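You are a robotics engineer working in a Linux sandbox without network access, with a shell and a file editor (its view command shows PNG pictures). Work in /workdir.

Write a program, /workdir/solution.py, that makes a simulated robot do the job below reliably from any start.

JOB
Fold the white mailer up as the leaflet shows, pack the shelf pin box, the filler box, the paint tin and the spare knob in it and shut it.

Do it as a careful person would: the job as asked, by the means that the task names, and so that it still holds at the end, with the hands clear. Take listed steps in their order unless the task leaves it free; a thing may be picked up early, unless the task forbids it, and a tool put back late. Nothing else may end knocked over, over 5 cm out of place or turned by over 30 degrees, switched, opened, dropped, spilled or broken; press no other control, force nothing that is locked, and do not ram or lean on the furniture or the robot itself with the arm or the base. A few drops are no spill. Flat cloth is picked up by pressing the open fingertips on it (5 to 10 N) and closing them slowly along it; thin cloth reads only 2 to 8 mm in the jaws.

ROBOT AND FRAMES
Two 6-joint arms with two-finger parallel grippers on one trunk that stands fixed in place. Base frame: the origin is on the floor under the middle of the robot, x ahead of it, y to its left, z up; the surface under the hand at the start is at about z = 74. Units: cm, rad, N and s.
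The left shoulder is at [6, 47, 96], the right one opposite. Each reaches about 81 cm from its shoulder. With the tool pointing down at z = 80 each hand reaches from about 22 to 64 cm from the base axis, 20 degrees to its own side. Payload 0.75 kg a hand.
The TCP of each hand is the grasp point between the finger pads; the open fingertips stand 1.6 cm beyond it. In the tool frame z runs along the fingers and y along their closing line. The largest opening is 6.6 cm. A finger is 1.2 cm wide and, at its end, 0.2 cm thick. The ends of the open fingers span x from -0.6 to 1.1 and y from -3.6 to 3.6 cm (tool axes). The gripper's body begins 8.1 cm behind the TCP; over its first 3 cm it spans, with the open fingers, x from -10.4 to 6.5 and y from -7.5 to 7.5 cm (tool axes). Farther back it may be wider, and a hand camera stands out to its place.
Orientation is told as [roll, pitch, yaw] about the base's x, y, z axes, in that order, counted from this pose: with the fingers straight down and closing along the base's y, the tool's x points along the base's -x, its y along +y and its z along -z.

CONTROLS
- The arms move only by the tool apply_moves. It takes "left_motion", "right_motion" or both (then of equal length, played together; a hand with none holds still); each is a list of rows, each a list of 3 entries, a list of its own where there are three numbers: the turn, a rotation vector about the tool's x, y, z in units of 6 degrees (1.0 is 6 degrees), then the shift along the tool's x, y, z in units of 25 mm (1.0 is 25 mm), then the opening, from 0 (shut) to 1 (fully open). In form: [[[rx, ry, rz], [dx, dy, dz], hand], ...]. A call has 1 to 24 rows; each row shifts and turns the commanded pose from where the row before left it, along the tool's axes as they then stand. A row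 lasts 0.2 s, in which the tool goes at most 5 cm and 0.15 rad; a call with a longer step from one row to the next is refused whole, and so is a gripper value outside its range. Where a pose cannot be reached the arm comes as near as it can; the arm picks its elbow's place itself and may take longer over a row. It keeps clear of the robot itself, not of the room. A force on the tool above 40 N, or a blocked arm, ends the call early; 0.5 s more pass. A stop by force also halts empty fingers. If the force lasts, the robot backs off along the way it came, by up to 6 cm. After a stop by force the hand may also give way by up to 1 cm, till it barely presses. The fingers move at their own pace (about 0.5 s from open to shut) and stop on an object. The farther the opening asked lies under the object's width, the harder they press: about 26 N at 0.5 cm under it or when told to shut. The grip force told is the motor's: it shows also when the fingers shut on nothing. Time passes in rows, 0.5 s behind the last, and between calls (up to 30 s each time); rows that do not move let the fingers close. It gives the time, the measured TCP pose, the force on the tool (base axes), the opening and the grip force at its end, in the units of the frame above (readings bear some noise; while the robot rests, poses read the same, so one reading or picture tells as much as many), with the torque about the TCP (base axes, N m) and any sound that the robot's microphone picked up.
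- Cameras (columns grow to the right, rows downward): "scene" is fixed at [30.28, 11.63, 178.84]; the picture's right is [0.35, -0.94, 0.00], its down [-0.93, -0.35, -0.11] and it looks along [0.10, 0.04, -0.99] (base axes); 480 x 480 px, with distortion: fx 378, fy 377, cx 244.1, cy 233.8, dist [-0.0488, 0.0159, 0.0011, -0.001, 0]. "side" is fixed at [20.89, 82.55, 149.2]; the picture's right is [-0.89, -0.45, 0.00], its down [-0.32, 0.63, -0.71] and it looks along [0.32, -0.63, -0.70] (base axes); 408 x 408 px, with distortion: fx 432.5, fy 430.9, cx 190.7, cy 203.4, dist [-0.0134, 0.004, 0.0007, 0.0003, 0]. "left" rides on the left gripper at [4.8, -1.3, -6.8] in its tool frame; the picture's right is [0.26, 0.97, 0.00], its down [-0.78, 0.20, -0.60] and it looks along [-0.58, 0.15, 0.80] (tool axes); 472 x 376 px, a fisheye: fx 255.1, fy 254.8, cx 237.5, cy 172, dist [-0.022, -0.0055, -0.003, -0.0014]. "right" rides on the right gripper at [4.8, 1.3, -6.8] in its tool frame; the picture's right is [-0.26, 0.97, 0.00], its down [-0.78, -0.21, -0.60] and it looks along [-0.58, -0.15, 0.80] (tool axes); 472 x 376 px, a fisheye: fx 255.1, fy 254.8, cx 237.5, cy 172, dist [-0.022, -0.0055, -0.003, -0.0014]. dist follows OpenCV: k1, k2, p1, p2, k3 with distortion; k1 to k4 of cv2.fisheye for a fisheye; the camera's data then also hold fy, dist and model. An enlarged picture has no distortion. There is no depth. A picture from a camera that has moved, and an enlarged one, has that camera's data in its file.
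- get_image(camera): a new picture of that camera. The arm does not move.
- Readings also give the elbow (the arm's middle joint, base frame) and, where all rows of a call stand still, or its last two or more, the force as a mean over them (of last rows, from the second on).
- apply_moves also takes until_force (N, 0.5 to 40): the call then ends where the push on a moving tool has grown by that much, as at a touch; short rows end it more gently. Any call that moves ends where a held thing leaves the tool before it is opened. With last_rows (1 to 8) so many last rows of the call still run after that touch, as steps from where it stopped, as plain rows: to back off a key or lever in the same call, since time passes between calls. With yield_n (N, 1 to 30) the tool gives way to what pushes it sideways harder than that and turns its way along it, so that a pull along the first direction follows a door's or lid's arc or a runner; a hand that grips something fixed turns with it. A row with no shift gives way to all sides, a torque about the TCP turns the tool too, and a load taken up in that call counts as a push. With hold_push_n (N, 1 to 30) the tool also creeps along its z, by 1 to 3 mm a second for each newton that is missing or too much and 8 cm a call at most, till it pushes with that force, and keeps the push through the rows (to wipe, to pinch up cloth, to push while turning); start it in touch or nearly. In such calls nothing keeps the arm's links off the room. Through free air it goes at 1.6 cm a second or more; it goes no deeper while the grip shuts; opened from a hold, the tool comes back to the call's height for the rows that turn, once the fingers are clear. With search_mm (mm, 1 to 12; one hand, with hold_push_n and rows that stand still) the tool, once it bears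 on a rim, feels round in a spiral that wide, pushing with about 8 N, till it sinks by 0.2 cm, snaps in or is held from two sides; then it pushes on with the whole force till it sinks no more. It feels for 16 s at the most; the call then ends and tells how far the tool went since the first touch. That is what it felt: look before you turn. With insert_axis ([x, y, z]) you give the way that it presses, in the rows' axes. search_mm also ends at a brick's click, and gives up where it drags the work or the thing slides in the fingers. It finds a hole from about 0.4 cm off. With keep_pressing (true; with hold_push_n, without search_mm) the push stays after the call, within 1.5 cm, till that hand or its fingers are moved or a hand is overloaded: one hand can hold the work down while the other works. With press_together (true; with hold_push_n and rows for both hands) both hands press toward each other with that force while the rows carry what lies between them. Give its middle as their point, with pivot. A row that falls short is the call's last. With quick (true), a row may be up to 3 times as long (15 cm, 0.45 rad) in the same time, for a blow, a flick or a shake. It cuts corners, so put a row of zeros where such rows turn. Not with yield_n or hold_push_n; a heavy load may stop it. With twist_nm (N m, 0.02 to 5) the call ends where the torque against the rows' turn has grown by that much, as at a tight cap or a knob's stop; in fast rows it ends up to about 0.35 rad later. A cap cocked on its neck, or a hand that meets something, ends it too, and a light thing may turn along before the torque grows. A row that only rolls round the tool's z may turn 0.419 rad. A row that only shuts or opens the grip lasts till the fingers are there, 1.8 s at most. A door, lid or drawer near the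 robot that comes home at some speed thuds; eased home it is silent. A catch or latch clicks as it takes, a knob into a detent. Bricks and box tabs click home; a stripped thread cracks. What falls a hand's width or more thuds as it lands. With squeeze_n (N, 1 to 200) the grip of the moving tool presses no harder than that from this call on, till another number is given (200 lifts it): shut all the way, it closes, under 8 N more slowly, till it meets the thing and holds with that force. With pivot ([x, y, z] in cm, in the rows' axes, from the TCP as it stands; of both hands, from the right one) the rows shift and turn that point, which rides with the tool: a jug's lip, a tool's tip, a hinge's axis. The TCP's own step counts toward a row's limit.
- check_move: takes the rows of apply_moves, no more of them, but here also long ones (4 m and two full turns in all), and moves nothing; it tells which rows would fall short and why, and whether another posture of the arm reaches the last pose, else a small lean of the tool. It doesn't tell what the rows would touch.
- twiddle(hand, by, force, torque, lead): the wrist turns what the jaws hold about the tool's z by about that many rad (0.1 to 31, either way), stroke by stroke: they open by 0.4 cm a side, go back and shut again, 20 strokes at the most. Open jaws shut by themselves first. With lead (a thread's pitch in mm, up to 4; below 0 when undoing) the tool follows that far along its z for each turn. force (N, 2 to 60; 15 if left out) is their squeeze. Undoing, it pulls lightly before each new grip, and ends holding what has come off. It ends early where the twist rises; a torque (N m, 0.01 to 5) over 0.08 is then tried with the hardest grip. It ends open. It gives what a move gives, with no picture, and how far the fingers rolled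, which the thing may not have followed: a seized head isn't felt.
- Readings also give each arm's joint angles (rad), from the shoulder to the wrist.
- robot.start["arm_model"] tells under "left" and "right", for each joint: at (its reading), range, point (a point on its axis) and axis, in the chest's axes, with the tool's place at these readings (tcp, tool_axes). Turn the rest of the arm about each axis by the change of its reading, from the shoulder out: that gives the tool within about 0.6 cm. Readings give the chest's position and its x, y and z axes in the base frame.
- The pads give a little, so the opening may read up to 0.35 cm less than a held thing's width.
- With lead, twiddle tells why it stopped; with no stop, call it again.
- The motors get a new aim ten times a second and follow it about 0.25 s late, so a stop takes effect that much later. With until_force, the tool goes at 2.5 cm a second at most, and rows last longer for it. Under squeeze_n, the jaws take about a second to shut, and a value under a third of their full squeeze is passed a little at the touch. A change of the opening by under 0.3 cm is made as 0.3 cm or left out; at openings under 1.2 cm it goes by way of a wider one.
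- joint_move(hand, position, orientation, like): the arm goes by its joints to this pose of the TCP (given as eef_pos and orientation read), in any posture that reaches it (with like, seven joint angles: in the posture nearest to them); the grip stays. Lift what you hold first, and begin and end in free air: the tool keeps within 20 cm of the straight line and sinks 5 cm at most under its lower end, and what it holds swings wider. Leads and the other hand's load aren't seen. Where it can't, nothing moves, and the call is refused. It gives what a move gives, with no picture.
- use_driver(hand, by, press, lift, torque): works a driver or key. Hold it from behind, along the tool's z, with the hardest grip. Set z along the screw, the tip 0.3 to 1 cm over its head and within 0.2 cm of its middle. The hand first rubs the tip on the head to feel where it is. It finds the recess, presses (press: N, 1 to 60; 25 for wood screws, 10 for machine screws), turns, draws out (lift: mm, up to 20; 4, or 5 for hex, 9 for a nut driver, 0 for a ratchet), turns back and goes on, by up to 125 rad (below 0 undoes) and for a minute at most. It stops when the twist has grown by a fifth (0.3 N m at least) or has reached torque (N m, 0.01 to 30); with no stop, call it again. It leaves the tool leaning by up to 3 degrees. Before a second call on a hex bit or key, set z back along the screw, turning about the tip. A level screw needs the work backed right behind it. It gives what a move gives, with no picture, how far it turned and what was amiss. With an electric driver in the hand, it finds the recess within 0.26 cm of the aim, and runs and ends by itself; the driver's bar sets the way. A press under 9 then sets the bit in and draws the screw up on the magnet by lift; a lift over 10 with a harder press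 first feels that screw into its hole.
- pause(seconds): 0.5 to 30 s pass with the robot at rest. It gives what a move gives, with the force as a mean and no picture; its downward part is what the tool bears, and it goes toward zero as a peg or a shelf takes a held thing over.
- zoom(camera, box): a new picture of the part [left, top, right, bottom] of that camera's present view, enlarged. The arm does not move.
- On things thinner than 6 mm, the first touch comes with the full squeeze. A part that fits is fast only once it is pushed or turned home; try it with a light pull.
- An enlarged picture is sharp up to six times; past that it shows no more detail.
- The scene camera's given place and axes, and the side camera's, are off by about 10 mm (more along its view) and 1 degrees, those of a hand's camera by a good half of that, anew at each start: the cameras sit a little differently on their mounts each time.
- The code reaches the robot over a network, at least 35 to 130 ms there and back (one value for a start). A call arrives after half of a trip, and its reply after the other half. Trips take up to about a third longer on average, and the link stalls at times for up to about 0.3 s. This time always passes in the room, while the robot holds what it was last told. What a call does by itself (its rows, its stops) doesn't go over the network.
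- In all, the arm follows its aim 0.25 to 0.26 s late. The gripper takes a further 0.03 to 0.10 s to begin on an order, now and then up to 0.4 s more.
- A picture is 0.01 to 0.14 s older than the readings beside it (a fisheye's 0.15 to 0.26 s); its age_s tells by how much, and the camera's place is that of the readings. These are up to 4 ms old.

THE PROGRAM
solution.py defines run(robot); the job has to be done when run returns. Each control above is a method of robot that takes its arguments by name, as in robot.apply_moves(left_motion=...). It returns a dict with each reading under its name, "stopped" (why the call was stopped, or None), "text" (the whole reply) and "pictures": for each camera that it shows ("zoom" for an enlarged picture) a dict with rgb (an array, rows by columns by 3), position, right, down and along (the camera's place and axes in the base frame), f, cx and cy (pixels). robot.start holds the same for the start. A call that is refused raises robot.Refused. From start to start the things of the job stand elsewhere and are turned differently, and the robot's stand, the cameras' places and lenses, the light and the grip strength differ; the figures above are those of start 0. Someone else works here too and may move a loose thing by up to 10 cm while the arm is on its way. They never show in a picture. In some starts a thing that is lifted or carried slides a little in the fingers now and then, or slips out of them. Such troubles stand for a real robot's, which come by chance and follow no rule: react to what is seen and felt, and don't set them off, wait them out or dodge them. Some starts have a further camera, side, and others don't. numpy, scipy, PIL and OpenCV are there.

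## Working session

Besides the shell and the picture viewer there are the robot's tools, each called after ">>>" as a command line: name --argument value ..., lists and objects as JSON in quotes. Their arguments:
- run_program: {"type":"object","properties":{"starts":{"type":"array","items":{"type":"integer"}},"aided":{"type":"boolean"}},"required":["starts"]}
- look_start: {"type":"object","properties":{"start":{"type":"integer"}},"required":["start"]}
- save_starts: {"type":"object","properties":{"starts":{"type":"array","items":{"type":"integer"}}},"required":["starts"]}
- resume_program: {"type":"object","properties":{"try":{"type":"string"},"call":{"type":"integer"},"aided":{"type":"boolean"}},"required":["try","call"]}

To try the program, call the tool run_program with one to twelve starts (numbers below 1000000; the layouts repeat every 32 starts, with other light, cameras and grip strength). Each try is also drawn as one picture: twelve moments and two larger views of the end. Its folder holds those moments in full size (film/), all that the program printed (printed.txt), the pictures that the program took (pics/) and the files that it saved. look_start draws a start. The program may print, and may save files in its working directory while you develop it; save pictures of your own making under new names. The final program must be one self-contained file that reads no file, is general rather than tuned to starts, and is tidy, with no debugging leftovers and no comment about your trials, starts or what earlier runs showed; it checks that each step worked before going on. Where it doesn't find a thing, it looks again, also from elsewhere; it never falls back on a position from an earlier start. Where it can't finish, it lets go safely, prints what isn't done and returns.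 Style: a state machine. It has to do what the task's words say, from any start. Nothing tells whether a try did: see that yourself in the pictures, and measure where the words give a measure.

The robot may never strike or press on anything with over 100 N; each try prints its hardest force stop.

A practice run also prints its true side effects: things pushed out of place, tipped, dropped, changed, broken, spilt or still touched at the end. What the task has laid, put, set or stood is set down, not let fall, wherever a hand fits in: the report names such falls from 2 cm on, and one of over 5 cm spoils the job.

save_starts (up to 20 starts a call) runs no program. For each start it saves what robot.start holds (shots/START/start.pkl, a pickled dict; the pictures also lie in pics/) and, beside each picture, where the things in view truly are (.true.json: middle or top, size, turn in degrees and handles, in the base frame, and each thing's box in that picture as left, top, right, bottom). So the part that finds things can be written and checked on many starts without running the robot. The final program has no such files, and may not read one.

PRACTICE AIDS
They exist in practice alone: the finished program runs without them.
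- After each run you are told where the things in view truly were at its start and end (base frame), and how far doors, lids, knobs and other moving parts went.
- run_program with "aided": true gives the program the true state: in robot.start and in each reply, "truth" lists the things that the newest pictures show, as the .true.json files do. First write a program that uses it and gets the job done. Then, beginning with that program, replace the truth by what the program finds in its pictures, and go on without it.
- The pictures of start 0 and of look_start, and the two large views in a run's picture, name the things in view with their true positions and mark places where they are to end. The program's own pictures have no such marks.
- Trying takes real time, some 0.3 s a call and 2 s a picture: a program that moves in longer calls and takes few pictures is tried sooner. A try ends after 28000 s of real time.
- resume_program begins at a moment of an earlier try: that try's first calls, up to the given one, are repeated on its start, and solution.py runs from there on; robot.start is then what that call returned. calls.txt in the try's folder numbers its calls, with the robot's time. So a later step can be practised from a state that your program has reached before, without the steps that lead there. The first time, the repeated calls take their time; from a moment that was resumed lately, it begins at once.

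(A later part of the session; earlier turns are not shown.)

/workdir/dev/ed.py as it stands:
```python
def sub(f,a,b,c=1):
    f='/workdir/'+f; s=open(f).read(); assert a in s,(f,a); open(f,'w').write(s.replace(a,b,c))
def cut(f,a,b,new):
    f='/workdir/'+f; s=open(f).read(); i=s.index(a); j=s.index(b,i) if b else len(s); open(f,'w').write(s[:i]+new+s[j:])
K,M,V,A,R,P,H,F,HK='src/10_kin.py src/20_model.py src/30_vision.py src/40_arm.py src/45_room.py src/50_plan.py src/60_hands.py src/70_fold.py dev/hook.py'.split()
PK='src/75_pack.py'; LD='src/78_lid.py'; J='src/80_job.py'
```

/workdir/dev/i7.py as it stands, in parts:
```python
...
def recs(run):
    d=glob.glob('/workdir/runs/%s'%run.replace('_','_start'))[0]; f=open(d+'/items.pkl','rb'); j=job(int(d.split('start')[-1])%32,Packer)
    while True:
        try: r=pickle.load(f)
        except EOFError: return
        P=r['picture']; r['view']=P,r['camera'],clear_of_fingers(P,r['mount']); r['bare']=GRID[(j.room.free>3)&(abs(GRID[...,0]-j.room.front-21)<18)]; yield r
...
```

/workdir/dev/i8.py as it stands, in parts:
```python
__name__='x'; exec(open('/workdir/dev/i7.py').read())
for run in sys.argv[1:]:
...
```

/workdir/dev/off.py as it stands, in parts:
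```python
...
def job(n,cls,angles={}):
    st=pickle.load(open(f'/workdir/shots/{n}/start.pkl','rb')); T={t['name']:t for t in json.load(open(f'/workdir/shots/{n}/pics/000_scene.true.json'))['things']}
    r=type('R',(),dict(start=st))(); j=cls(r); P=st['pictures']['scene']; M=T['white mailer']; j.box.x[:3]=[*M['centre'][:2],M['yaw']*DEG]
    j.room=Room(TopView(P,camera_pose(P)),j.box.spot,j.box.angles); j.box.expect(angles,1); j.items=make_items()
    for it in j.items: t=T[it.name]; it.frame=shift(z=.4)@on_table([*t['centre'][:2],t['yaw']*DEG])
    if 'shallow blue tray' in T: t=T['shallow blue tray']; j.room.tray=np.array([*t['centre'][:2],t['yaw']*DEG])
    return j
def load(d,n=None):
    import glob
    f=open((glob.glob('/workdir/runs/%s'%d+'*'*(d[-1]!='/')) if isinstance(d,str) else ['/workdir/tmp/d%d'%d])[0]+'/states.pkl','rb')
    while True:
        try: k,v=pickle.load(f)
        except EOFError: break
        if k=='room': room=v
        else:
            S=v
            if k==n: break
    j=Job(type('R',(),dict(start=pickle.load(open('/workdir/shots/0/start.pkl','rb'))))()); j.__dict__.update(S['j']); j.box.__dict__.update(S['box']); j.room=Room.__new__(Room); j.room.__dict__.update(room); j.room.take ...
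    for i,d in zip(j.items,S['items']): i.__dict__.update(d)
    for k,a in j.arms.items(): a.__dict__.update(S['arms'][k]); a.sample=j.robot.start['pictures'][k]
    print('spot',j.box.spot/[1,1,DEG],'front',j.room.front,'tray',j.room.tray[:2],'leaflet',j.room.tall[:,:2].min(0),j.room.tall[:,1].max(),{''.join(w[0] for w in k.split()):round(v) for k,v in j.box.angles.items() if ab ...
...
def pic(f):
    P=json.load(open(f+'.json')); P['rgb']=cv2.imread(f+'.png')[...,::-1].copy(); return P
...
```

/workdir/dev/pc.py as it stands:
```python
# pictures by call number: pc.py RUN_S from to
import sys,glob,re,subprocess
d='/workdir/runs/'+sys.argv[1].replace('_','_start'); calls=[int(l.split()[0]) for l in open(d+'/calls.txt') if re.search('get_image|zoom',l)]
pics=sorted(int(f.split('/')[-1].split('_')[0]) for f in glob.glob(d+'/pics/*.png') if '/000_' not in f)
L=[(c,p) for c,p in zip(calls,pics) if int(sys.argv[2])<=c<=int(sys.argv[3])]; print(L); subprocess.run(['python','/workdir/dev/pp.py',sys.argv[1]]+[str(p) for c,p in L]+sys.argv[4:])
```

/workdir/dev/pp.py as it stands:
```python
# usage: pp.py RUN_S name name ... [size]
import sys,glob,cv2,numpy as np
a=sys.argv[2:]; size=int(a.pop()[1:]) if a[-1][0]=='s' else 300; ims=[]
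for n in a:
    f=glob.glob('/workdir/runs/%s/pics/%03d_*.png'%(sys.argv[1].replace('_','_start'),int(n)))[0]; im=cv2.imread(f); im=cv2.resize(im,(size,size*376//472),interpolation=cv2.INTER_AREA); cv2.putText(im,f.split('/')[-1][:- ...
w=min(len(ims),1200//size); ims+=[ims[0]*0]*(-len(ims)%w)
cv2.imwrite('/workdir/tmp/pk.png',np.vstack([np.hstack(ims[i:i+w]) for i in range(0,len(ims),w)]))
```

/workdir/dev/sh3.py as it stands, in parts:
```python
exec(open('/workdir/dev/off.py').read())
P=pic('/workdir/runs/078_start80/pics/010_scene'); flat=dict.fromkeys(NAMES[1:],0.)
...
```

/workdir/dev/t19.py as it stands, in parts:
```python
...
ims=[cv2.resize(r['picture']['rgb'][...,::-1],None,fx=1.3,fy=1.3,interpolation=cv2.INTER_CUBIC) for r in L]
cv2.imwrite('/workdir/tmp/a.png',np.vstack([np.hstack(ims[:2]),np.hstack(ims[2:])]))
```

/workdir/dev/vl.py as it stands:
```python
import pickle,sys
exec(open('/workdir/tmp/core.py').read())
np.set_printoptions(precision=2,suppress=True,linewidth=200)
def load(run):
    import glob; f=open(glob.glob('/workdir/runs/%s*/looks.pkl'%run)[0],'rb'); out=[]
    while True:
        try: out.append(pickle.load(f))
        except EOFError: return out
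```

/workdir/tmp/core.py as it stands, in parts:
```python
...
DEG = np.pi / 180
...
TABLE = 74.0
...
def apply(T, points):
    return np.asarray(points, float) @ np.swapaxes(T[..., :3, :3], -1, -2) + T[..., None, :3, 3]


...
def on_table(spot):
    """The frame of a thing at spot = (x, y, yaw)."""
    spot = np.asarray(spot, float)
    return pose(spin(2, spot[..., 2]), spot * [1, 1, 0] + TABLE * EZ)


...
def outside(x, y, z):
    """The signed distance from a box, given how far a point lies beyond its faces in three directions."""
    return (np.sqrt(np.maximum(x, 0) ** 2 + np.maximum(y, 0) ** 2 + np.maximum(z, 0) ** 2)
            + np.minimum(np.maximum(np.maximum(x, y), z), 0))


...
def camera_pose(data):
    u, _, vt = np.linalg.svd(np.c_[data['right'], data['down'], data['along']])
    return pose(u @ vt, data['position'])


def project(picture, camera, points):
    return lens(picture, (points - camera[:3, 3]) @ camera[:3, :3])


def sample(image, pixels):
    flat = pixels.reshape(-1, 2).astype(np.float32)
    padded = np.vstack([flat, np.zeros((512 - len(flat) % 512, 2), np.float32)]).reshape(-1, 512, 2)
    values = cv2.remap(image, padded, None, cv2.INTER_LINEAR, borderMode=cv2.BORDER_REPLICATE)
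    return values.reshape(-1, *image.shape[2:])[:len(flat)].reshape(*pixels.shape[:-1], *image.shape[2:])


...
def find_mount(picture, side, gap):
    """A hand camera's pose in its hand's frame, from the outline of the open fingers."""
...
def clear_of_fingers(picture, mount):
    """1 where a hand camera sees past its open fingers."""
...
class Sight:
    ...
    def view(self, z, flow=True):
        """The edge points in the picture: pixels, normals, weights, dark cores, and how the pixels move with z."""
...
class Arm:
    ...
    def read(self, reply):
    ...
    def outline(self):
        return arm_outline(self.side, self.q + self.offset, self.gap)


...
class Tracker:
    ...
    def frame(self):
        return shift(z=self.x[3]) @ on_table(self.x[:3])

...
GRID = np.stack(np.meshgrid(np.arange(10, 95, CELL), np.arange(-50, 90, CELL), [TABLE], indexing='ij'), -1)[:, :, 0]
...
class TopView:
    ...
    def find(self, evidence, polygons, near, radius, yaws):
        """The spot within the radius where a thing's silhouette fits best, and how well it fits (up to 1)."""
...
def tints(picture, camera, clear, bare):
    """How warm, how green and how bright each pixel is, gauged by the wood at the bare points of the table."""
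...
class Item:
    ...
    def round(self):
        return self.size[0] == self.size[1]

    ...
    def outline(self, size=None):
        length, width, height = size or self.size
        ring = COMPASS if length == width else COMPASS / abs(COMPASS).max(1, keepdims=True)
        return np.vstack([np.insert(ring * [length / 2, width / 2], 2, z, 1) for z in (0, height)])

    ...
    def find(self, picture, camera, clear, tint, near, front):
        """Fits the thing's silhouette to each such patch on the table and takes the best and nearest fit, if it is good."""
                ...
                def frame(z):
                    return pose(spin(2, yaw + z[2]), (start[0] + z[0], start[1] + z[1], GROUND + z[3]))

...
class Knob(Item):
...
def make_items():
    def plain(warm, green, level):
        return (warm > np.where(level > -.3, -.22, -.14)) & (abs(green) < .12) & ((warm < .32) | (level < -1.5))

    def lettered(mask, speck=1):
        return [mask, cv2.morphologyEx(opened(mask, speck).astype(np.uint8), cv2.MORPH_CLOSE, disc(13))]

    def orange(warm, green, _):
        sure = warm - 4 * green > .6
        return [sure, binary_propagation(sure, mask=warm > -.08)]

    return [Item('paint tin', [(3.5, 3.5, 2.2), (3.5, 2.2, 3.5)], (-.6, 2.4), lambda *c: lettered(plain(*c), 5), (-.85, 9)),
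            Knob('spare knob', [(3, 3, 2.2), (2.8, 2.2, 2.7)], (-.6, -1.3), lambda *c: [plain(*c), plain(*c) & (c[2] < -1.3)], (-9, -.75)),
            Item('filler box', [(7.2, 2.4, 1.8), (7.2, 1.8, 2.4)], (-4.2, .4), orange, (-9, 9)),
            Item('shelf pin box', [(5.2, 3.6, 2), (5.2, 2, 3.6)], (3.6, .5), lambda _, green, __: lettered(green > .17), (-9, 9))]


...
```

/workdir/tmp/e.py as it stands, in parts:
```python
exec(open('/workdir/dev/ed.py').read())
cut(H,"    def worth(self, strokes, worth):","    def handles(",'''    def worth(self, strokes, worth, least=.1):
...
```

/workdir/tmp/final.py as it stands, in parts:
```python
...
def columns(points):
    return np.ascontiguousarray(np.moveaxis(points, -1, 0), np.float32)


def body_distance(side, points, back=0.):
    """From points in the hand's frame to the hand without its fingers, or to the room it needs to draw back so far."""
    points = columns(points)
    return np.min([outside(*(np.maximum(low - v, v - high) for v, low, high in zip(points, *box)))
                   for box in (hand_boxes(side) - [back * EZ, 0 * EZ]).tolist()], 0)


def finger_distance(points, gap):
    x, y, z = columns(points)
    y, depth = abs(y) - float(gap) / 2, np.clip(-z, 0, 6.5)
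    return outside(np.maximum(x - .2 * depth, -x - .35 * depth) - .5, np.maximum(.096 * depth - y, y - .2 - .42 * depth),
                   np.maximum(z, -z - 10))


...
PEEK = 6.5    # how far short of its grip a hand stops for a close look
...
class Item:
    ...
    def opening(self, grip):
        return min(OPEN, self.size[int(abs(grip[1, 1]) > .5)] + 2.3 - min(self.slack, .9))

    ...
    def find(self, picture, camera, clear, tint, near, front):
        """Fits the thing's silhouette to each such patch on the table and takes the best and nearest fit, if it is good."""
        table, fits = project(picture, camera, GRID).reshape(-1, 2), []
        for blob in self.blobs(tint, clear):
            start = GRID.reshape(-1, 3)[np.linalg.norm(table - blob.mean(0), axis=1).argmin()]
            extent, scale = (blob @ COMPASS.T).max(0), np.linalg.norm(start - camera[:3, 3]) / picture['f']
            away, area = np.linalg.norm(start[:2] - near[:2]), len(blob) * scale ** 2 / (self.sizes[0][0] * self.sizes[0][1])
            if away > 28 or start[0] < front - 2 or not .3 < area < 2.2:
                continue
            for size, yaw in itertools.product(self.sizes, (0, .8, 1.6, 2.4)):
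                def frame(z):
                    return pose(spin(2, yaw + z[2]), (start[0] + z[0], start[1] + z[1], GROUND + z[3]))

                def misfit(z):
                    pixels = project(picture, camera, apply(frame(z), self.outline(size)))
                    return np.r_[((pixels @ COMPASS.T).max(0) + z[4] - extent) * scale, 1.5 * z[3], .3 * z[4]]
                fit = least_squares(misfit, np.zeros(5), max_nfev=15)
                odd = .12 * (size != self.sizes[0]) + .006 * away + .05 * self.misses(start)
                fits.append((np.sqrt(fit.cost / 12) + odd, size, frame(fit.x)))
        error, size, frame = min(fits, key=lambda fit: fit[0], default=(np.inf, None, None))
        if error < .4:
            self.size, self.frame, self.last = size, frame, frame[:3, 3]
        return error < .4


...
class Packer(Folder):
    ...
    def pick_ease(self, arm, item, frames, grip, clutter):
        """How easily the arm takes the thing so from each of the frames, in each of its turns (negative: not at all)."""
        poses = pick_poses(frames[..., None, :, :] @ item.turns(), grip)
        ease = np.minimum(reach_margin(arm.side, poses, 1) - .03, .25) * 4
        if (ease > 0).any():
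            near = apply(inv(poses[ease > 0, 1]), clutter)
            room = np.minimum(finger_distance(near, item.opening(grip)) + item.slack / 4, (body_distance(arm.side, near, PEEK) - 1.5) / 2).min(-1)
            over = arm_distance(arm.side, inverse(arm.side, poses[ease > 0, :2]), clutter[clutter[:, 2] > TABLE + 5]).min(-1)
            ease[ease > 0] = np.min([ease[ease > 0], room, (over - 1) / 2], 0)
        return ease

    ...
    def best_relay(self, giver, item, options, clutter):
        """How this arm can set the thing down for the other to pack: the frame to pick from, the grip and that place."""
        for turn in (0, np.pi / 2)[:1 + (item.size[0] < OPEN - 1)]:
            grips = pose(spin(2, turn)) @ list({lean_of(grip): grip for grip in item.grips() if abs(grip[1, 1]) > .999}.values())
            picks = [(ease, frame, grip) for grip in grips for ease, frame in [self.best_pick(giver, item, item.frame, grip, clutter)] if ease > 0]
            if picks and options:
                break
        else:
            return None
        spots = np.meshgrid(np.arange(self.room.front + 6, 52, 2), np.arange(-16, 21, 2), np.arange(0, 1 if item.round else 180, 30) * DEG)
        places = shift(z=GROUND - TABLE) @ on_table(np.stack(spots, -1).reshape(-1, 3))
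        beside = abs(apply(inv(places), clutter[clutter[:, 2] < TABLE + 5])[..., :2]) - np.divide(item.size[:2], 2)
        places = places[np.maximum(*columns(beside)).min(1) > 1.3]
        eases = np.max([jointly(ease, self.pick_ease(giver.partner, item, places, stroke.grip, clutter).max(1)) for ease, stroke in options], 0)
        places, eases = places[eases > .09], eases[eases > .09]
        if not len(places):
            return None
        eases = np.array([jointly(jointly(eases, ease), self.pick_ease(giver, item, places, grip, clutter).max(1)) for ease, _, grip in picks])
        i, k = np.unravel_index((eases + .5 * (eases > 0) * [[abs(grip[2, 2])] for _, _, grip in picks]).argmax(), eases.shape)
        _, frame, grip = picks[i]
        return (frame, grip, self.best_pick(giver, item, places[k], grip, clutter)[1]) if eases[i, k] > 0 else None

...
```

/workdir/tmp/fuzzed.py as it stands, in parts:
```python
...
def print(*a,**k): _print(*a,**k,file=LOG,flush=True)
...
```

```bash
cd /workdir && cat src/40_arm.py
```

```text
# ---------------------------------------------------------------- driving an arm

STIFFNESS = np.array([43, 265, 227, 35, 100, 35])
BACKLASH = -np.array([.15, .07, .15, .3, .17, .38]) * DEG


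class Trouble(Exception):
    """A step went wrong in a way that calls for letting go and looking again."""


class Unseen(Trouble):
    """A picture does not show the mailer as it was expected."""


def servo_lag(q, heading):
    """How far the joints rest from their command, by weight and by friction against their last heading."""
    hand = (spin(1, q[1] + q[2]) @ spin(2, q[3]) @ spin(1, q[4]))[0, 2]
    elbow = np.sin(q[1] + q[2]) + .35 * hand
    shoulder = elbow + 1.3 * np.sin(q[1] + CRANK)
    weight = np.array([0, 11.5 * shoulder, 16 * elbow - 4.5, 0, 4 * hand, 0])
    return 1e-3 * (weight - heading * np.array([5.2, 2 + 5.7 * shoulder, 6.5, 2, 1, 4]))


class Arm:
    """Moves one arm by joint aims, leading the command by what the soft joints lag."""

    def __init__(self, robot, side):
        self.robot, self.side = robot, side
        self.offset = np.zeros(6)    # the joints' true angles less their readings
        self.trim = np.zeros(6)      # what the last picture showed beyond that
        self.bias = np.zeros(6)      # the lag that the model misses
        self.heading = np.zeros(6)
        self.push = 0.               # downward force, in N
        self.leaning = False         # keeps the big joints' friction lead as it is
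        self.gripping = False
        self.seen = False
        self.adrift = True           # the command is only roughly known, as at the start or after a stop
        self.partner = None
        self.clicks = 0
        self.read(robot.start)
        self.command, self.aim, self.grip = self.reading, self.q.copy(), min(self.gap, OPEN)
        self.mount = self.sample = None

    def read(self, reply):
        R = Rotation.from_euler('xyz', reply[self.side + '_orientation']).as_matrix() @ DOWN
        self.reading = pose(R, reply[self.side + '_eef_pos'] + R @ TIP)
        self.wrist = 1 if reply[self.side + '_joint angles'][5] > 0 else -1
        self.q = inverse(self.side, self.reading, self.wrist)
        self.gap = reply[self.side + '_opening']
        self.force, self.torque = (np.array(reply[self.side + name]) for name in ('_wrist_force', '_torque'))
        self.clicks += ''.join(re.findall(r'heard:.*', reply.get('text', ''))).count('click')

    def swing(self, q):
        """Goes by the joints, which also gives the arm a known command."""
        T = forward(self.side, q)
        angles = Rotation.from_matrix(T[:3, :3] @ DOWN).as_euler('xyz')
        reply = self.robot.joint_move(hand=self.side, position=apply(T, [-TIP])[0].tolist(), orientation=angles.tolist(),
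                                      like=np.insert(q * JOINT_SENSE[self.side], 2, 0).tolist())
        self.read(reply)
        self.command, self.aim, self.heading, self.bias, self.adrift = T, self.q.copy(), np.zeros(6), np.zeros(6), False
        if reply['stopped']:
            self.halted(reply)
            raise Trouble(reply['stopped'])

    def halted(self, reply):
        """A stop sets the commands of both arms to where the hands are."""
        self.partner.read({**reply, 'text': ''})
        for arm in (self, self.partner):
            arm.command, arm.adrift = arm.reading, True

    def relax(self):
        self.push, self.leaning, self.gripping = 0., False, False

    def resync(self):
        """Swings a little up or, if the arm is stretched, back."""
        step = EZ if self.q[2] > .7 else 2 * unit(SHOULDER[self.side] - self.reading[:3, 3])
        self.swing(inverse(self.side, shift(*step) @ self.reading, self.wrist))

    def cross(self, q, gap):
        """Goes to joint angles through free air, swinging where the wrist passes its straight position."""
        if q[4] * self.aim[4] < 0:
            near, far = (self.aim + (q - self.aim) * np.clip((s * STRAIGHT * self.wrist - self.aim[4]) / (q[4] - self.aim[4]), 0, 1)
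                         for s in (1, -1))
            self.follow([near], gap, speed=4.5, turn=.14)
            self.swing(far)
        self.follow([q], gap, speed=4.5, turn=.14)

    def links(self):
        return self.q + BACKLASH * self.heading

    def pose(self):
        """Where the hand truly is, as well as is known."""
        return nudged(forward(self.side, self.links() + self.offset), self.trim)

    def aimed_pose(self):
        return nudged(forward(self.side, self.aim + self.offset), self.trim)

    def aim_for(self, T, wrist=None):
        return inverse(self.side, nudged(T, -self.trim), wrist or self.wrist) - self.offset

    def learn_lag(self):
        self.bias += wrap(self.links() - self.aim)

    def settle(self):
        """Makes up for what the hand has come to rest off its aim; False if that is too much for free air."""
        miss = np.linalg.norm(gap_between(self.pose(), self.aimed_pose())[:3])
        if .35 < miss < 2:
            self.learn_lag()
            self.follow([self.aim] * 2)
        return miss < 2

    def level(self):
        """Rocks the pressing hand until both of its open fingers bear."""
        step, last = .9 * DEG, 0
        for _ in range(9):
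            T = self.aimed_pose()
            axis = unit(np.cross(T[:3, 1], EZ))
            twist = self.torque @ axis
            step, last = step / (1 + (twist * last < 0)), twist
            aim = self.aim_for(about(T[:3, 3], axis * step * np.sign(twist)) @ T)
            if abs(twist) < .25 or joint_room(aim) < -.12:
                break
            self.follow([aim] * 2)

    def commanded(self, q, last):
        step = q - last
        step[:3] *= not self.leaning
        self.heading = np.clip(self.heading + step / .001, -1, 1)
        lead = -BACKLASH * self.heading - servo_lag(q, self.heading) - self.bias
        return forward(self.side, q + lead - tip_jacobian(self.side, q)[2] * self.push / 100 / STIFFNESS)

    def follow(self, aims, gaps=None, push=None, speed=2., turn=.1, **options):
        """Goes through joint aims, at most speed (cm) and turn (rad) a row, with these jaw gaps and pushes."""
        gaps = np.broadcast_to(self.grip if gaps is None else gaps, len(aims))
        pushes = np.broadcast_to(self.push if push is None else push, len(aims))
        if joint_room(np.array(aims)).min() < min(-.17, joint_room(self.aim)):
            raise Trouble('a pose is out of reach')
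        targets = []
        for q, gap, self.push in zip(aims, gaps, pushes):
            q0, gap0 = self.aim, self.grip
            way = forward(self.side, np.linspace(q0, q, 9))
            steps = np.array([gap_between(a, b) for a, b in zip(way, way[1:])])
            n = int(8 * max(np.linalg.norm(steps[:, :3], axis=1).max() / speed,
                            np.linalg.norm(steps[:, 3:], axis=1).max() / turn)) + 1
            for f in (np.arange(n) + 1) / n:
                target = self.commanded(q0 + f * (q - q0), self.aim)
                self.aim, self.grip = q0 + f * (q - q0), gap0 + f * (gap - gap0)
                targets.append((target, self.grip))
        self.play(targets, options)

    def play(self, targets, options):
        """Sends commanded poses and gaps as rows; it goes on after card has left fingers that were not to hold it."""
        while targets:
            rows, done, command = [], [], self.command
            for k, (target, gap) in enumerate(targets):
                way = between(command, target, 4.6, .145)
                if len(rows) + len(way) > 24:
                    break
                for T in way:
                    step = shift(*TIP) @ inv(command) @ T @ shift(*-TIP)
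                    rows.append([(rotvec(step[:3, :3]) / (6 * DEG)).tolist(), (step[:3, 3] / 2.5).tolist(),
                                 float(np.clip(gap / OPEN, 0, 1))])
                    command = T
                    done.append(k + 1)
            reply = self.robot.apply_moves(**{self.side + '_motion': rows}, **options)
            self.read(reply)
            self.command, why, row = command, reply['stopped'], len(rows)
            if why:
                self.halted(reply)
                if self.gripping or 'left the tool' not in why:
                    self.relax()
                    self.aim = self.links()
                    raise Trouble(why)
                if self.partner.push:
                    self.partner.follow([self.partner.aim] * 2)
                row = min(row, int(next(iter(re.findall(r'row (\d+)', why)), row)))
            targets = targets[max(done[row - 1] - bool(why), 1):]

    def trace(self, poses, gaps=None, **options):
        """Goes through poses in the base frame."""
        self.follow(self.aim_for(np.array(poses)), gaps, **options)

    def line(self, T, gap=None, **options):
        way = between(self.aimed_pose(), T, options.get('speed', 2.) * .95, options.get('turn', .1) * .95)
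        self.trace(way, np.linspace(self.grip, self.grip if gap is None else gap, len(way) + 1)[1:], **options)

    def jaws(self, gap, squeeze=200, rows=3):
        self.follow([self.aim] * rows, gap, squeeze_n=squeeze)

    def wait(self, seconds):
        self.read(self.robot.pause(seconds=seconds))

    def calibrate(self):
        self.resync()
        self.jaws(OPEN)
        self.sample = self.picture()
        self.mount = find_mount(self.sample, self.side, self.gap)

    def picture(self):
        """A picture is older than the readings, so the hand has to rest first."""
        self.wait(.5)
        return self.robot.get_image(camera=self.side)['pictures'][self.side]

    def outline(self):
        return arm_outline(self.side, self.q + self.offset, self.gap)


# ---------------------------------------------------------------- keeping track of the mailer

LEAST_SHARE = .5    # of the edges that a picture should show


class Tracker:
    """Estimates the mailer's place and folds, and the arms' joint offsets, from the hand cameras."""

    def __init__(self, arms):
        self.arms = arms
        self.x = np.zeros(16)    # the mailer's x, y, yaw and height, then each arm's offsets
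        self.P = np.diag(np.r_[1, 1, 1, .2, np.tile(np.array([.6, .6, .8, 1.5, 1.5, 1.5]) * DEG, 2)] ** 2)
        self.angles = dict.fromkeys(NAMES[1:], 0.)
        self.doubt = dict.fromkeys(NAMES[1:], .3)
        self.slide = np.zeros(3)
        self.outcomes = []    # the folds that the last stroke may have left
        self.locked = set()   # creases that the closed sides hold fast

    @property
    def spot(self):
        return self.x[:3]

    @property
    def frame(self):
        return shift(z=self.x[3]) @ on_table(self.x[:3])

    def disturb(self, cm, degrees, spot=None):
        """The mailer may have slid and turned by about this much."""
        if spot is not None:
            self.x[:3] = spot
        self.slide = np.hypot(self.slide, [cm, cm, degrees * DEG])

    def expect(self, angles, doubt):
        for name in set(angles) - self.locked:
            narrow = name.startswith('top')    # no picture tells this crease from the next
            self.angles[name], self.doubt[name] = angles[name], min(doubt, 5.5) if narrow else doubt

    def lock(self, angles):
        self.expect(angles, 1)
        self.locked |= set(angles)

    def hand(self, arm):
        return inv(self.frame) @ arm.pose()

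    def prior(self, arm, hand, folds=()):
        loose = np.r_[[.5] * 3, [1.3 * DEG] * 3] * (1 if arm.seen else 2)
        spread = np.r_[self.slide + 1e-3, loose, np.array(list(self.doubt.values())) * DEG]
        return hand @ arm.mount, hand[:3, 3], {**self.angles, **{name: folds[name] for name in set(folds) - self.locked}}, spread

    def fit(self, arm, picture):
        """The best fit over the possible outcomes; None if there is none."""
        fitters = [EdgeFit(picture, *self.prior(arm, self.hand(arm), folds)) for folds in self.outcomes or [{}]]
        fits = [dict(fit, fitter=fitter, spot=self.spot.copy()) for fitter in fitters for fit in [fitter.solve()] if fit]
        return max(fits, key=lambda fit: fit['score'], default=None)

    def search(self, arm, picture):
        """The same, but a poor fit is tried again more freely; a mailer that may have moved far is sought by its silhouette."""
        spot, slide = self.spot.copy(), self.slide
        fits = [self.fit(arm, picture)]
        if slide[0] > 2:
            view = TopView(picture, arm.pose() @ arm.mount)
            self.x[:3], _ = view.find(view.only(view.white), faces(self.angles), spot, 12, spot[2] + np.arange(-24, 25, 4) * DEG)
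        if slide[0] > 2 or slide[0] < 1 and fits[0] and fits[0]['share'] < LEAST_SHARE + .1:
            self.slide = np.array([1.2, 1.2, 4 * DEG])
            fits.append(self.fit(arm, picture))
            self.x[:3], self.slide = spot, slide
        return max(filter(None, fits), key=lambda fit: fit['score'], default=None)

    def look(self, arm, level=True):
        """Takes a picture with this hand and, if the mailer is recognised in it, updates everything."""
        fit = self.search(arm, arm.picture())
        if fit is None or fit['share'] < LEAST_SHARE:
            return False
        if fit['good'].sum() < 15 or not level:    # a glimpse or a tipped mailer confirms a known place, but measures nothing
            return self.slide[0] < .8
        self.x[:3] = fit['spot']
        move, angles = fit['fitter'].state(fit['z'])
        for name, sd in zip(NAMES[1:], np.sqrt(np.diag(fit['covariance'])[9:]) / DEG):
            due, found = (fit[key][fit['owner'] == INDEX[name]].sum() for key in ('weight', 'good'))
            doubt = self.doubt[name]
            if due > 8 and found < .22 * due:    # the panel is not where it is thought to be
                angles[name], doubt = self.angles[name], min(30, max(1.3 * doubt, 6 + .3 * abs(self.angles[name])))
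            elif sd < .5 * doubt:
                doubt = max(1.5 * sd, .3 + .01 * angles[name])
            self.expect({name: angles[name]}, doubt)
        unsure = [{name: angle for name, angle in folds.items() if self.doubt[name] > 5} for folds in self.outcomes]
        self.outcomes = [folds for folds in unsure if folds]
        hand = self.hand(arm)
        A = np.c_[np.array([[1, 0, 0, 0, 0, 0], [0, 1, 0, 0, 0, 0], [-hand[1, 3], hand[0, 3], 0, 0, 0, 1]]).T, np.eye(6)]
        self.update(arm, move @ hand, A @ fit['covariance'][:9, :9] @ A.T)
        return True

    def update(self, arm, hand, noise):
        own = slice(4, 10) if arm.side == 'left' else slice(10, 16)

        def predicted(x):
            return inv(shift(z=x[3]) @ on_table(x[:3])) @ forward(arm.side, arm.links() + x[own])

        self.P[:3, :3] += np.diag(self.slide ** 2)
        now = predicted(self.x)
        H = np.stack([gap_between(now, predicted(self.x + e)) / 1e-5 for e in 1e-5 * np.eye(16)], 1)
        S = H @ self.P @ H.T + noise + np.diag(np.r_[[.2] * 3, [.5 * DEG] * 3] ** 2)
        gain = self.P @ H.T @ np.linalg.inv(S)
        self.x += gain @ gap_between(now, hand)
        self.P -= gain @ H @ self.P
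        self.slide = np.zeros(3)
        self.arms['left'].offset, self.arms['right'].offset = self.x[4:10].copy(), self.x[10:].copy()
        arm.trim = gap_between(forward(arm.side, arm.links() + arm.offset), self.frame @ hand)
        arm.seen = True
```

```bash
cd /workdir && cat src/[1-8]*.py > tmp/core.py && cat > dev/k1.py <<'E'
exec(open('/workdir/dev/off.py').read())
import glob
run=sys.argv[1]; d='/workdir/runs/'+run.replace('_','_start'); j=job(int(run.split('_')[1])%32,Packer); tin=np.array(eval(sys.argv[2]))
mounts={s:find_mount(pic(sorted(glob.glob(d+'/pics/0[01]?_%s.png'%s))[1][:-4]),s,6.59) for s in ('left','right')}
bare=GRID[(j.room.free>3)&(abs(GRID[...,0]-j.room.front-21)<18)]
ims=[]
for n in sys.argv[3:]:
    f=glob.glob(d+'/pics/%s_*.png'%n)[0]; s=f.split('_')[-1][:-4]; P=pic(f[:-4]); view=P,camera_pose(P),clear_of_fingers(P,mounts[s]); tint=tints(*view,bare)
    it=make_items()[0]; ok=it.find(*view,tint,tin,j.room.front); u=project(P,view[1],np.array([[*tin,TABLE+1]]))[0].astype(int); print(n,s,ok,u,it.frame[:2,3] if ok else '',getattr(it,'error',''))
    u=np.clip(u,50,[420,325]); sl=np.s_[u[1]-50:u[1]+50,u[0]-50:u[0]+50]; g=lambda x:cv2.cvtColor(np.clip(x,0,255).astype(np.uint8),8)
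    ims.append(np.vstack([P['rgb'][sl][...,::-1]]+[g((m*(.3+.7*view[2]))[sl]*255) for m in it.colours(*tint)]+[g(128+300*tint[0][sl]),g(200+100*tint[2][sl])]))
cv2.imwrite('/workdir/tmp/a.png',cv2.resize(np.hstack(ims),None,fx=1.3,fy=1.3))
E
python dev/k1.py 088_84 33.8,1.5 510 514 522 528 534 602 605 608 621 624 627 616
```

```text
510 right False [ 65 126]  
514 right False [152  88]  
522 left True [271 105] [33.67  1.55] 0.26836930393647895
528 right False [236 118]  
534 right False [152 100]  
602 right False [237 105]  
605 right False [133  60]  
608 right False [134  92]  
621 right False [253 182]  
624 right False [296  46]  
627 right False [151  71]  
616 left False [164  84]  
```

View /workdir/tmp/a.png

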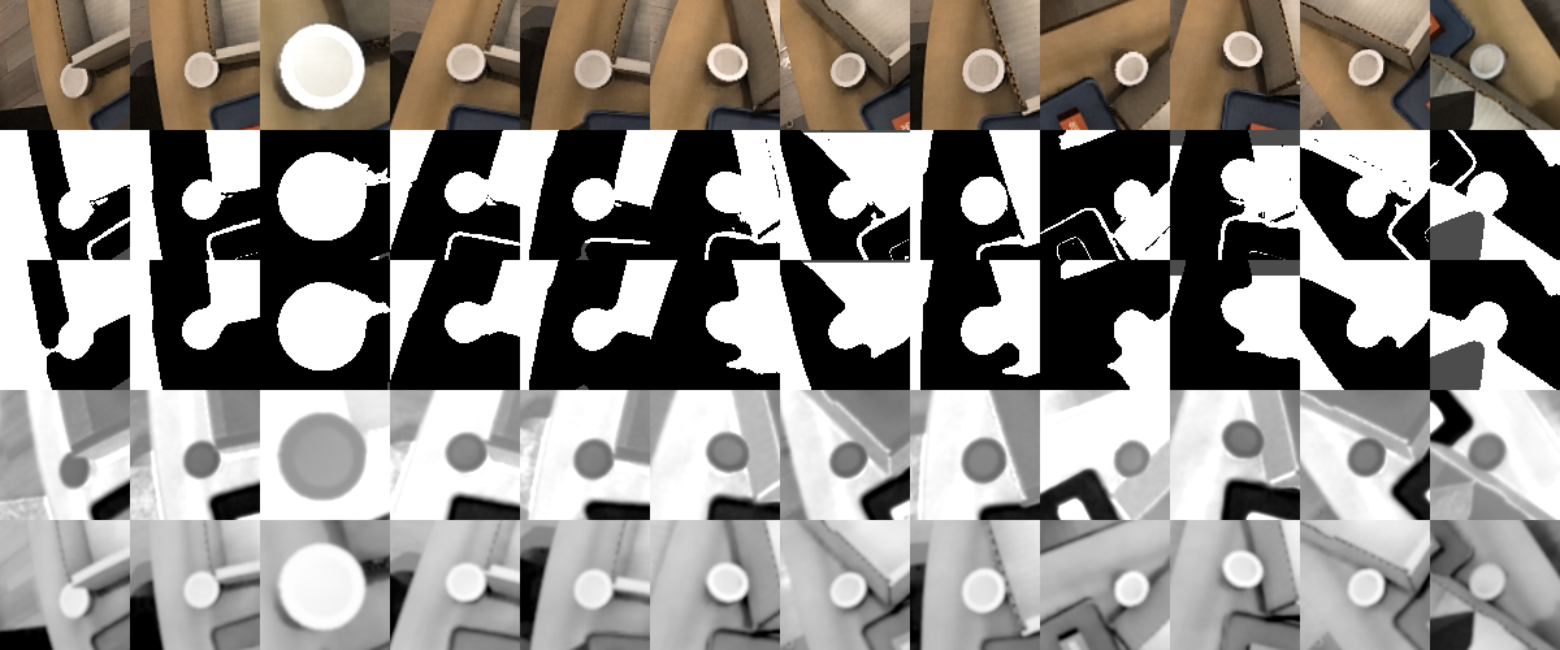

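```bash
cd /workdir && cat > dev/i10.py <<'E'
# detection statistics over all recorded looks
__name__='x'; exec(open('/workdir/dev/i7.py').read())
from multiprocessing import Pool
def one(run):
  out=[]
  for r in recs(run):
    P=r['picture']; view=r['view']; tint=tints(*view,r['bare'])
    for it in make_items()[:int(os.environ.get('N',1))]:
        t=r['truth'].get(it.name)
        vis=t and (sample(view[2],project(P,view[1],apply(on_table([*t['centre'][:2],t['yaw']*DEG]),it.outline()*1.3)))>.99).mean() or 0
        near=bool(t and np.linalg.norm(np.array(t['centre'][:2])-r['near'][:2])<12)
        ok=it.find(*view,tint,r['near'],r['bare'][:,0].min()-3)
        out.append((run,r['n'],it.name,vis,near,ok,np.linalg.norm(it.frame[:2,3]-(t['centre'][:2] if t else 0)) if ok else 0,it.error if ok else 0,it.size!=it.sizes[0]))
  return out
runs=[f.split('/')[-2].replace('_start','_') for f in sorted(glob.glob('/workdir/runs/*/items.pkl'))]
L=[]
for run in runs[int(sys.argv[1])::int(sys.argv[2])]:
    try: L+=one(run)
    except Exception as e: print(run,repr(e)[:80])
pickle.dump(L,open('/workdir/tmp/det%s.pkl'%sys.argv[1],'wb'))
E
cat > dev/i10.sh <<'E'
cd /workdir; cat src/[1-8]*.py > tmp/core.py; n=$(nproc); rm -f tmp/det*.pkl
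for i in $(seq 0 $((n-1))); do OMP_NUM_THREADS=1 python dev/i10.py $i $n & done; wait
python - <<'P'
import pickle,glob,numpy as np
L=sum([pickle.load(open(f,'rb')) for f in glob.glob('/workdir/tmp/det*.pkl')],[])
for name in sorted({l[2] for l in L}):
    M=[l for l in L if l[2]==name]; due=[l for l in M if l[3]==1 and l[4]]; good=[l for l in due if l[5] and l[6]<2.6]
    print(name,len(M),'due',len(due),'good',len(good),'dist',np.percentile([l[6] for l in good],[50,90]).round(2),'err',np.percentile([l[7] for l in good],[50,90,100]).round(2),'side',sum(l[8] for l in good))
    print(' missed',[(l[0],l[1]) for l in due if not l[5]]); F=[l for l in M if l[5] and l[6]>=2.6]
    print(' false',len(F),'of them due',[(l[0],l[1]) for l in F if l[3]==1 and l[4]],'errs',np.sort([l[7] for l in F]).round(2))
P
E
nproc; time sh dev/i10.sh
```

```text
2
paint tin 427 due 141 good 131 dist [0.49 0.92] err [0.16 0.21 0.36] side 0
 missed [('064_6', 444), ('064_6', 454), ('067_42', 478), ('067_63', 444), ('067_63', 464), ('067_63', 554), ('067_63', 559), ('067_63', 576), ('067_63', 633), ('064_7', 526)]
 false 3 of them due [] errs [0.36 0.37 0.37]
real	0m33.102s
user	0m58.527s
sys	0m0.730s
```

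```bash
cd /workdir && python - <<'E'
exec(open('/workdir/dev/ed.py').read())
sub(PK,"""    def orange(warm, green, _):""","""    def silver(warm, green, level):
        mask = plain(warm, green, level)
        return lettered(mask, 5) + [mask & (warm < .1), mask & (warm < .2) & (level > -.2)]    # white card is warmer, or in shade

    def orange(warm, green, _):""")
sub(PK,"lambda *c: lettered(plain(*c), 5), (-.85, 9))","silver, (-.85, 9))")
E
sh dev/i10.sh; python dev/k1.py 088_84 33.8,1.5 510 514 522 528 534 602 605 608 621 624 627 616
```

```text
paint tin 427 due 141 good 136 dist [0.49 0.96] err [0.16 0.21 0.36] side 0
 missed [('067_63', 464), ('067_63', 554), ('067_63', 633), ('064_7', 526)]
 false 6 of them due [('067_42', 478)] errs [0.36 0.36 0.37 0.37 0.38 0.39]
510 right True [ 65 126] [34.53 -0.22] 0.21919678754213948
514 right True [152  88] [34.43  1.05] 0.11639313351791715
522 left True [271 105] [33.41  1.53] 0.05079846226743806
528 right True [236 118] [34.65  2.08] 0.11974724910362206
534 right True [152 100] [34.77  1.35] 0.06385575502142576
602 right True [237 105] [34.61  2.06] 0.16402332376894718
605 right True [133  60] [33.95  0.9 ] 0.13833442978449653
608 right True [134  92] [34.66  1.13] 0.08479324095406995
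621 right True [253 182] [34.95  4.06] 0.16556185209765478
624 right True [296  46] [33.91  2.83] 0.16536159356862212
627 right True [151  71] [33.91  1.17] 0.13053723419139981
616 left True [164  84] [34.19  0.75] 0.13122877084992363
```

View /workdir/tmp/a.png

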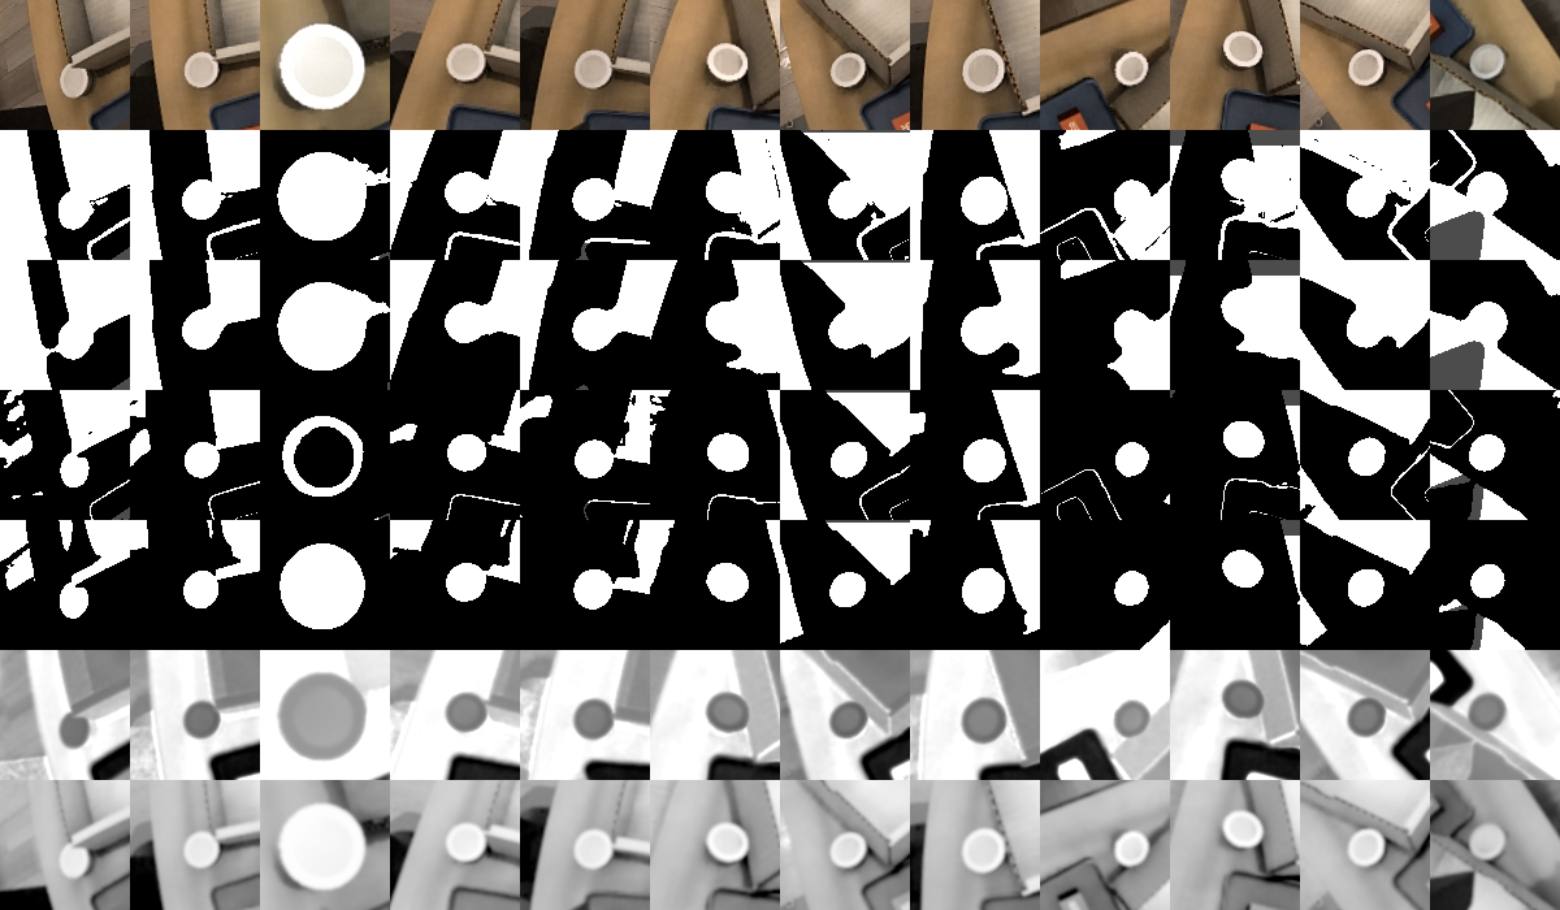

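```bash
cd /workdir && N=4 sh dev/i10.sh; python dev/i7.py 067_63:464,554,633 064_7:526 067_42:478 >/dev/null
```

```text
filler box 427 due 106 good 106 dist [0.46 0.89] err [0.1  0.13 0.22] side 0
 missed []
 false 1 of them due [] errs [0.36]
paint tin 427 due 141 good 136 dist [0.49 0.96] err [0.16 0.21 0.36] side 0
 missed [('067_63', 464), ('067_63', 554), ('067_63', 633), ('064_7', 526)]
 false 6 of them due [('067_42', 478)] errs [0.36 0.36 0.37 0.37 0.38 0.39]
shelf pin box 427 due 132 good 132 dist [0.45 0.87] err [0.13 0.17 0.23] side 0
 missed []
 false 0 of them due [] errs []
spare knob 427 due 158 good 158 dist [0.45 0.79] err [0.09 0.13 0.24] side 0
 missed []
 false 7 of them due [] errs [0.34 0.37 0.37 0.38 0.39 0.4  0.4 ]
```

View /workdir/tmp/a.png

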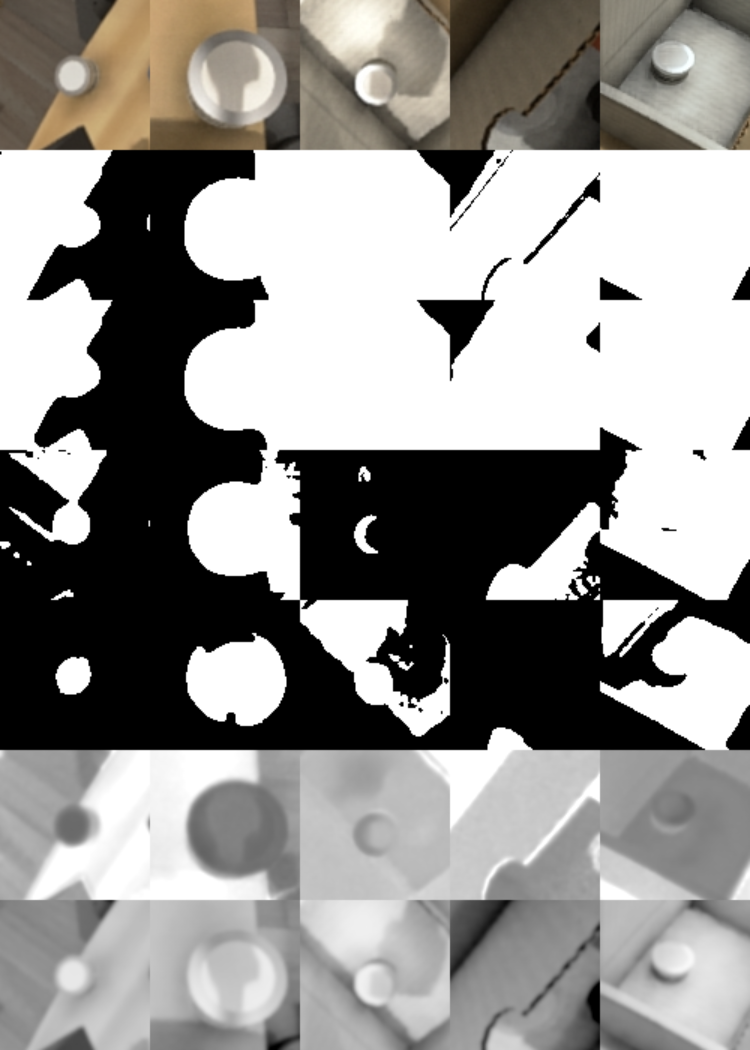

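```bash
cd /workdir && python - <<'E'
exec(open('/workdir/dev/ed.py').read())
sub(K,"""def finger_distance(points, gap):
    x, y, z = columns(points)
    y, depth = abs(y) - float(gap) / 2, np.clip(-z, 0, 6.5)
""","""def finger_distance(points, gap, closing=False):
    \"\"\"From points in the hand's frame to the fingers, or to all the room that they sweep in closing.\"\"\"
    x, y, z = columns(points)
    y, depth = abs(y) - float(gap) / 2, np.clip(-z, 0, 6.5)
    y = np.maximum(y, .1 * depth) if closing else y
""")
sub(PK,"""            room = np.minimum(finger_distance(near, item.opening(grip)) + item.slack / 4, (body_distance(arm.side, near, PEEK) - 1.5) / 2).min(-1)
""","""            fingers, body = finger_distance(near, item.opening(grip), closing=True), body_distance(arm.side, near, PEEK)
            room = np.minimum(fingers + item.slack / 4, (body - 1.5) / 2).min(-1)
""")
sub(PK,"""        places = places[np.maximum(*columns(beside)).min(1) > 1.3]
""","""        places = places[np.maximum(*columns(beside)).min(1) > max(1.3, 2.2 - 1.5 * item.slack)]
""")
sub(PK,"        if error < .4:","        if error < .35:")
sub(PK,"        return error < .4\n","        return error < .35\n")
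E
grep -n "def outside" -A8 src/10_kin.py; grep -n "^def card" -B14 -A6 src/20_model.py; cat dev/final.py; for s in 92 85 97 100; do echo == $s; cat runs/088_start$s/printed.txt; wc -l < runs/088_start$s/calls.txt; ls runs/088_start$s/pics | grep -E "scene.png"; done
```

```text
174:def outside(x, y, z):
175-    """The signed distance from a box, given how far a point lies beyond its faces in three directions."""
176-    return (np.sqrt(np.maximum(x, 0) ** 2 + np.maximum(y, 0) ** 2 + np.maximum(z, 0) ** 2)
177-            + np.minimum(np.maximum(np.maximum(x, y), z), 0))
178-
179-
180-def columns(points):
181-    return np.ascontiguousarray(np.moveaxis(points, -1, 0), np.float32)
182-
102-
103-def along_lines(lines, step):
104-    """Points on lines of the flat blank, with the outward normals there."""
105-    points, normals = [], []
106-    for line in lines:
107-        for a, b in zip(line[:-1], line[1:]):
108-            length = np.linalg.norm(b - a)
109-            if length > .4:
110-                n = max(1, int(length / step))
111-                points += [[*(a + (k + .5) / n * (b - a)), HALF] for k in range(n)]
112-                normals += [[(b - a)[1] / length, (a - b)[0] / length, 0]] * n
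113-    return np.reshape(points, (-1, 3)), np.reshape(normals, (-1, 3))
114-
115-
116:def card_points(step):
117-    """Points all over the card, and the panel of each."""
118-    grid = np.stack(np.meshgrid(np.arange(-21, 21.1, step), np.arange(-11, 27, step)), -1).reshape(-1, 2)
119-    parts = [np.vstack([np.insert(grid[within(p.outline, grid, .3)], 2, HALF, 1), np.insert(p.outline, 2, HALF, 1),
120-                        along_lines([np.vstack([p.outline, p.outline[:1]])], step * .7)[0]]) for p in PANELS.values()]
121-    return np.vstack(parts), np.repeat(np.arange(len(parts)), [len(p) for p in parts])
122-
123-
124-CARD, CARD_OWNER = card_points(1.5)
125-
126-
127:def card(angles):
128-    return moved(placed(angles), CARD, CARD_OWNER)
129-
130-
131-def faces(angles):
132-    return [apply(move, np.insert(panel.outline, 2, HALF, 1)) for move, panel in zip(placed(angles), PANELS.values())]
133-
import glob,re,subprocess
s=''.join(open(f).read() for f in sorted(glob.glob('/workdir/src/[1-8]*.py')))
s=''.join(l for l in s.splitlines(True) if not re.match(r"\s*(self\.note\(|print\('    miss)",l))
a="self.size, self.frame, self.last, self.error = size, frame, frame[:3, 3], error"; assert a in s
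s=s.replace(a,"self.size, self.frame, self.last = size, frame, frame[:3, 3]")
compile(s,'solution.py','exec'); open('/workdir/solution.py','w').write(s); open('/workdir/tmp/final.py','w').write(s)
print(len(s.splitlines()),'lines; longest',max(map(len,s.splitlines())),'; note' ,s.count('.note('))
== 92
Trouble while folding the tuck flap: the mailer is not where it was expected
The mailer is folded, packed and shut.
644
000_scene.png
010_scene.png
== 85
Trouble while folding the tuck flap: the mailer is not where it was expected
The mailer is folded, packed and shut.
619
000_scene.png
010_scene.png
== 97
Trouble while folding the tuck flap: the mailer is not where it was expected
The mailer is folded, packed and shut.
673
000_scene.png
010_scene.png
== 100
Trouble while packing the things: the filler box is not between the fingers
Trouble while folding the tuck flap: the mailer is not where it was expected
The mailer is folded, packed and shut.
599
000_scene.png
010_scene.png
```

```bash
cd /workdir && python - <<'E'
exec(open('/workdir/dev/ed.py').read())
sub(K,"""    y = np.maximum(y, .1 * depth) if closing else y
    return outside(np.maximum(x - .2 * depth, -x - .35 * depth) - .5, np.maximum(.096 * depth - y, y - .2 - .42 * depth),
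                   np.maximum(z, -z - 10))""","""    across = np.maximum(y - .2 - .42 * depth, -np.inf if closing else .096 * depth - y)
    return outside(np.maximum(x - .2 * depth, -x - .35 * depth) - .5, across, np.maximum(z, -z - 10))""")
E
python dev/pc.py 088_85 530 619 s240
```

```text
[(537, 591), (542, 596), (548, 602), (551, 606), (557, 612), (565, 620), (571, 626), (575, 630), (582, 638), (587, 643), (597, 653), (602, 658), (618, 675)]
```

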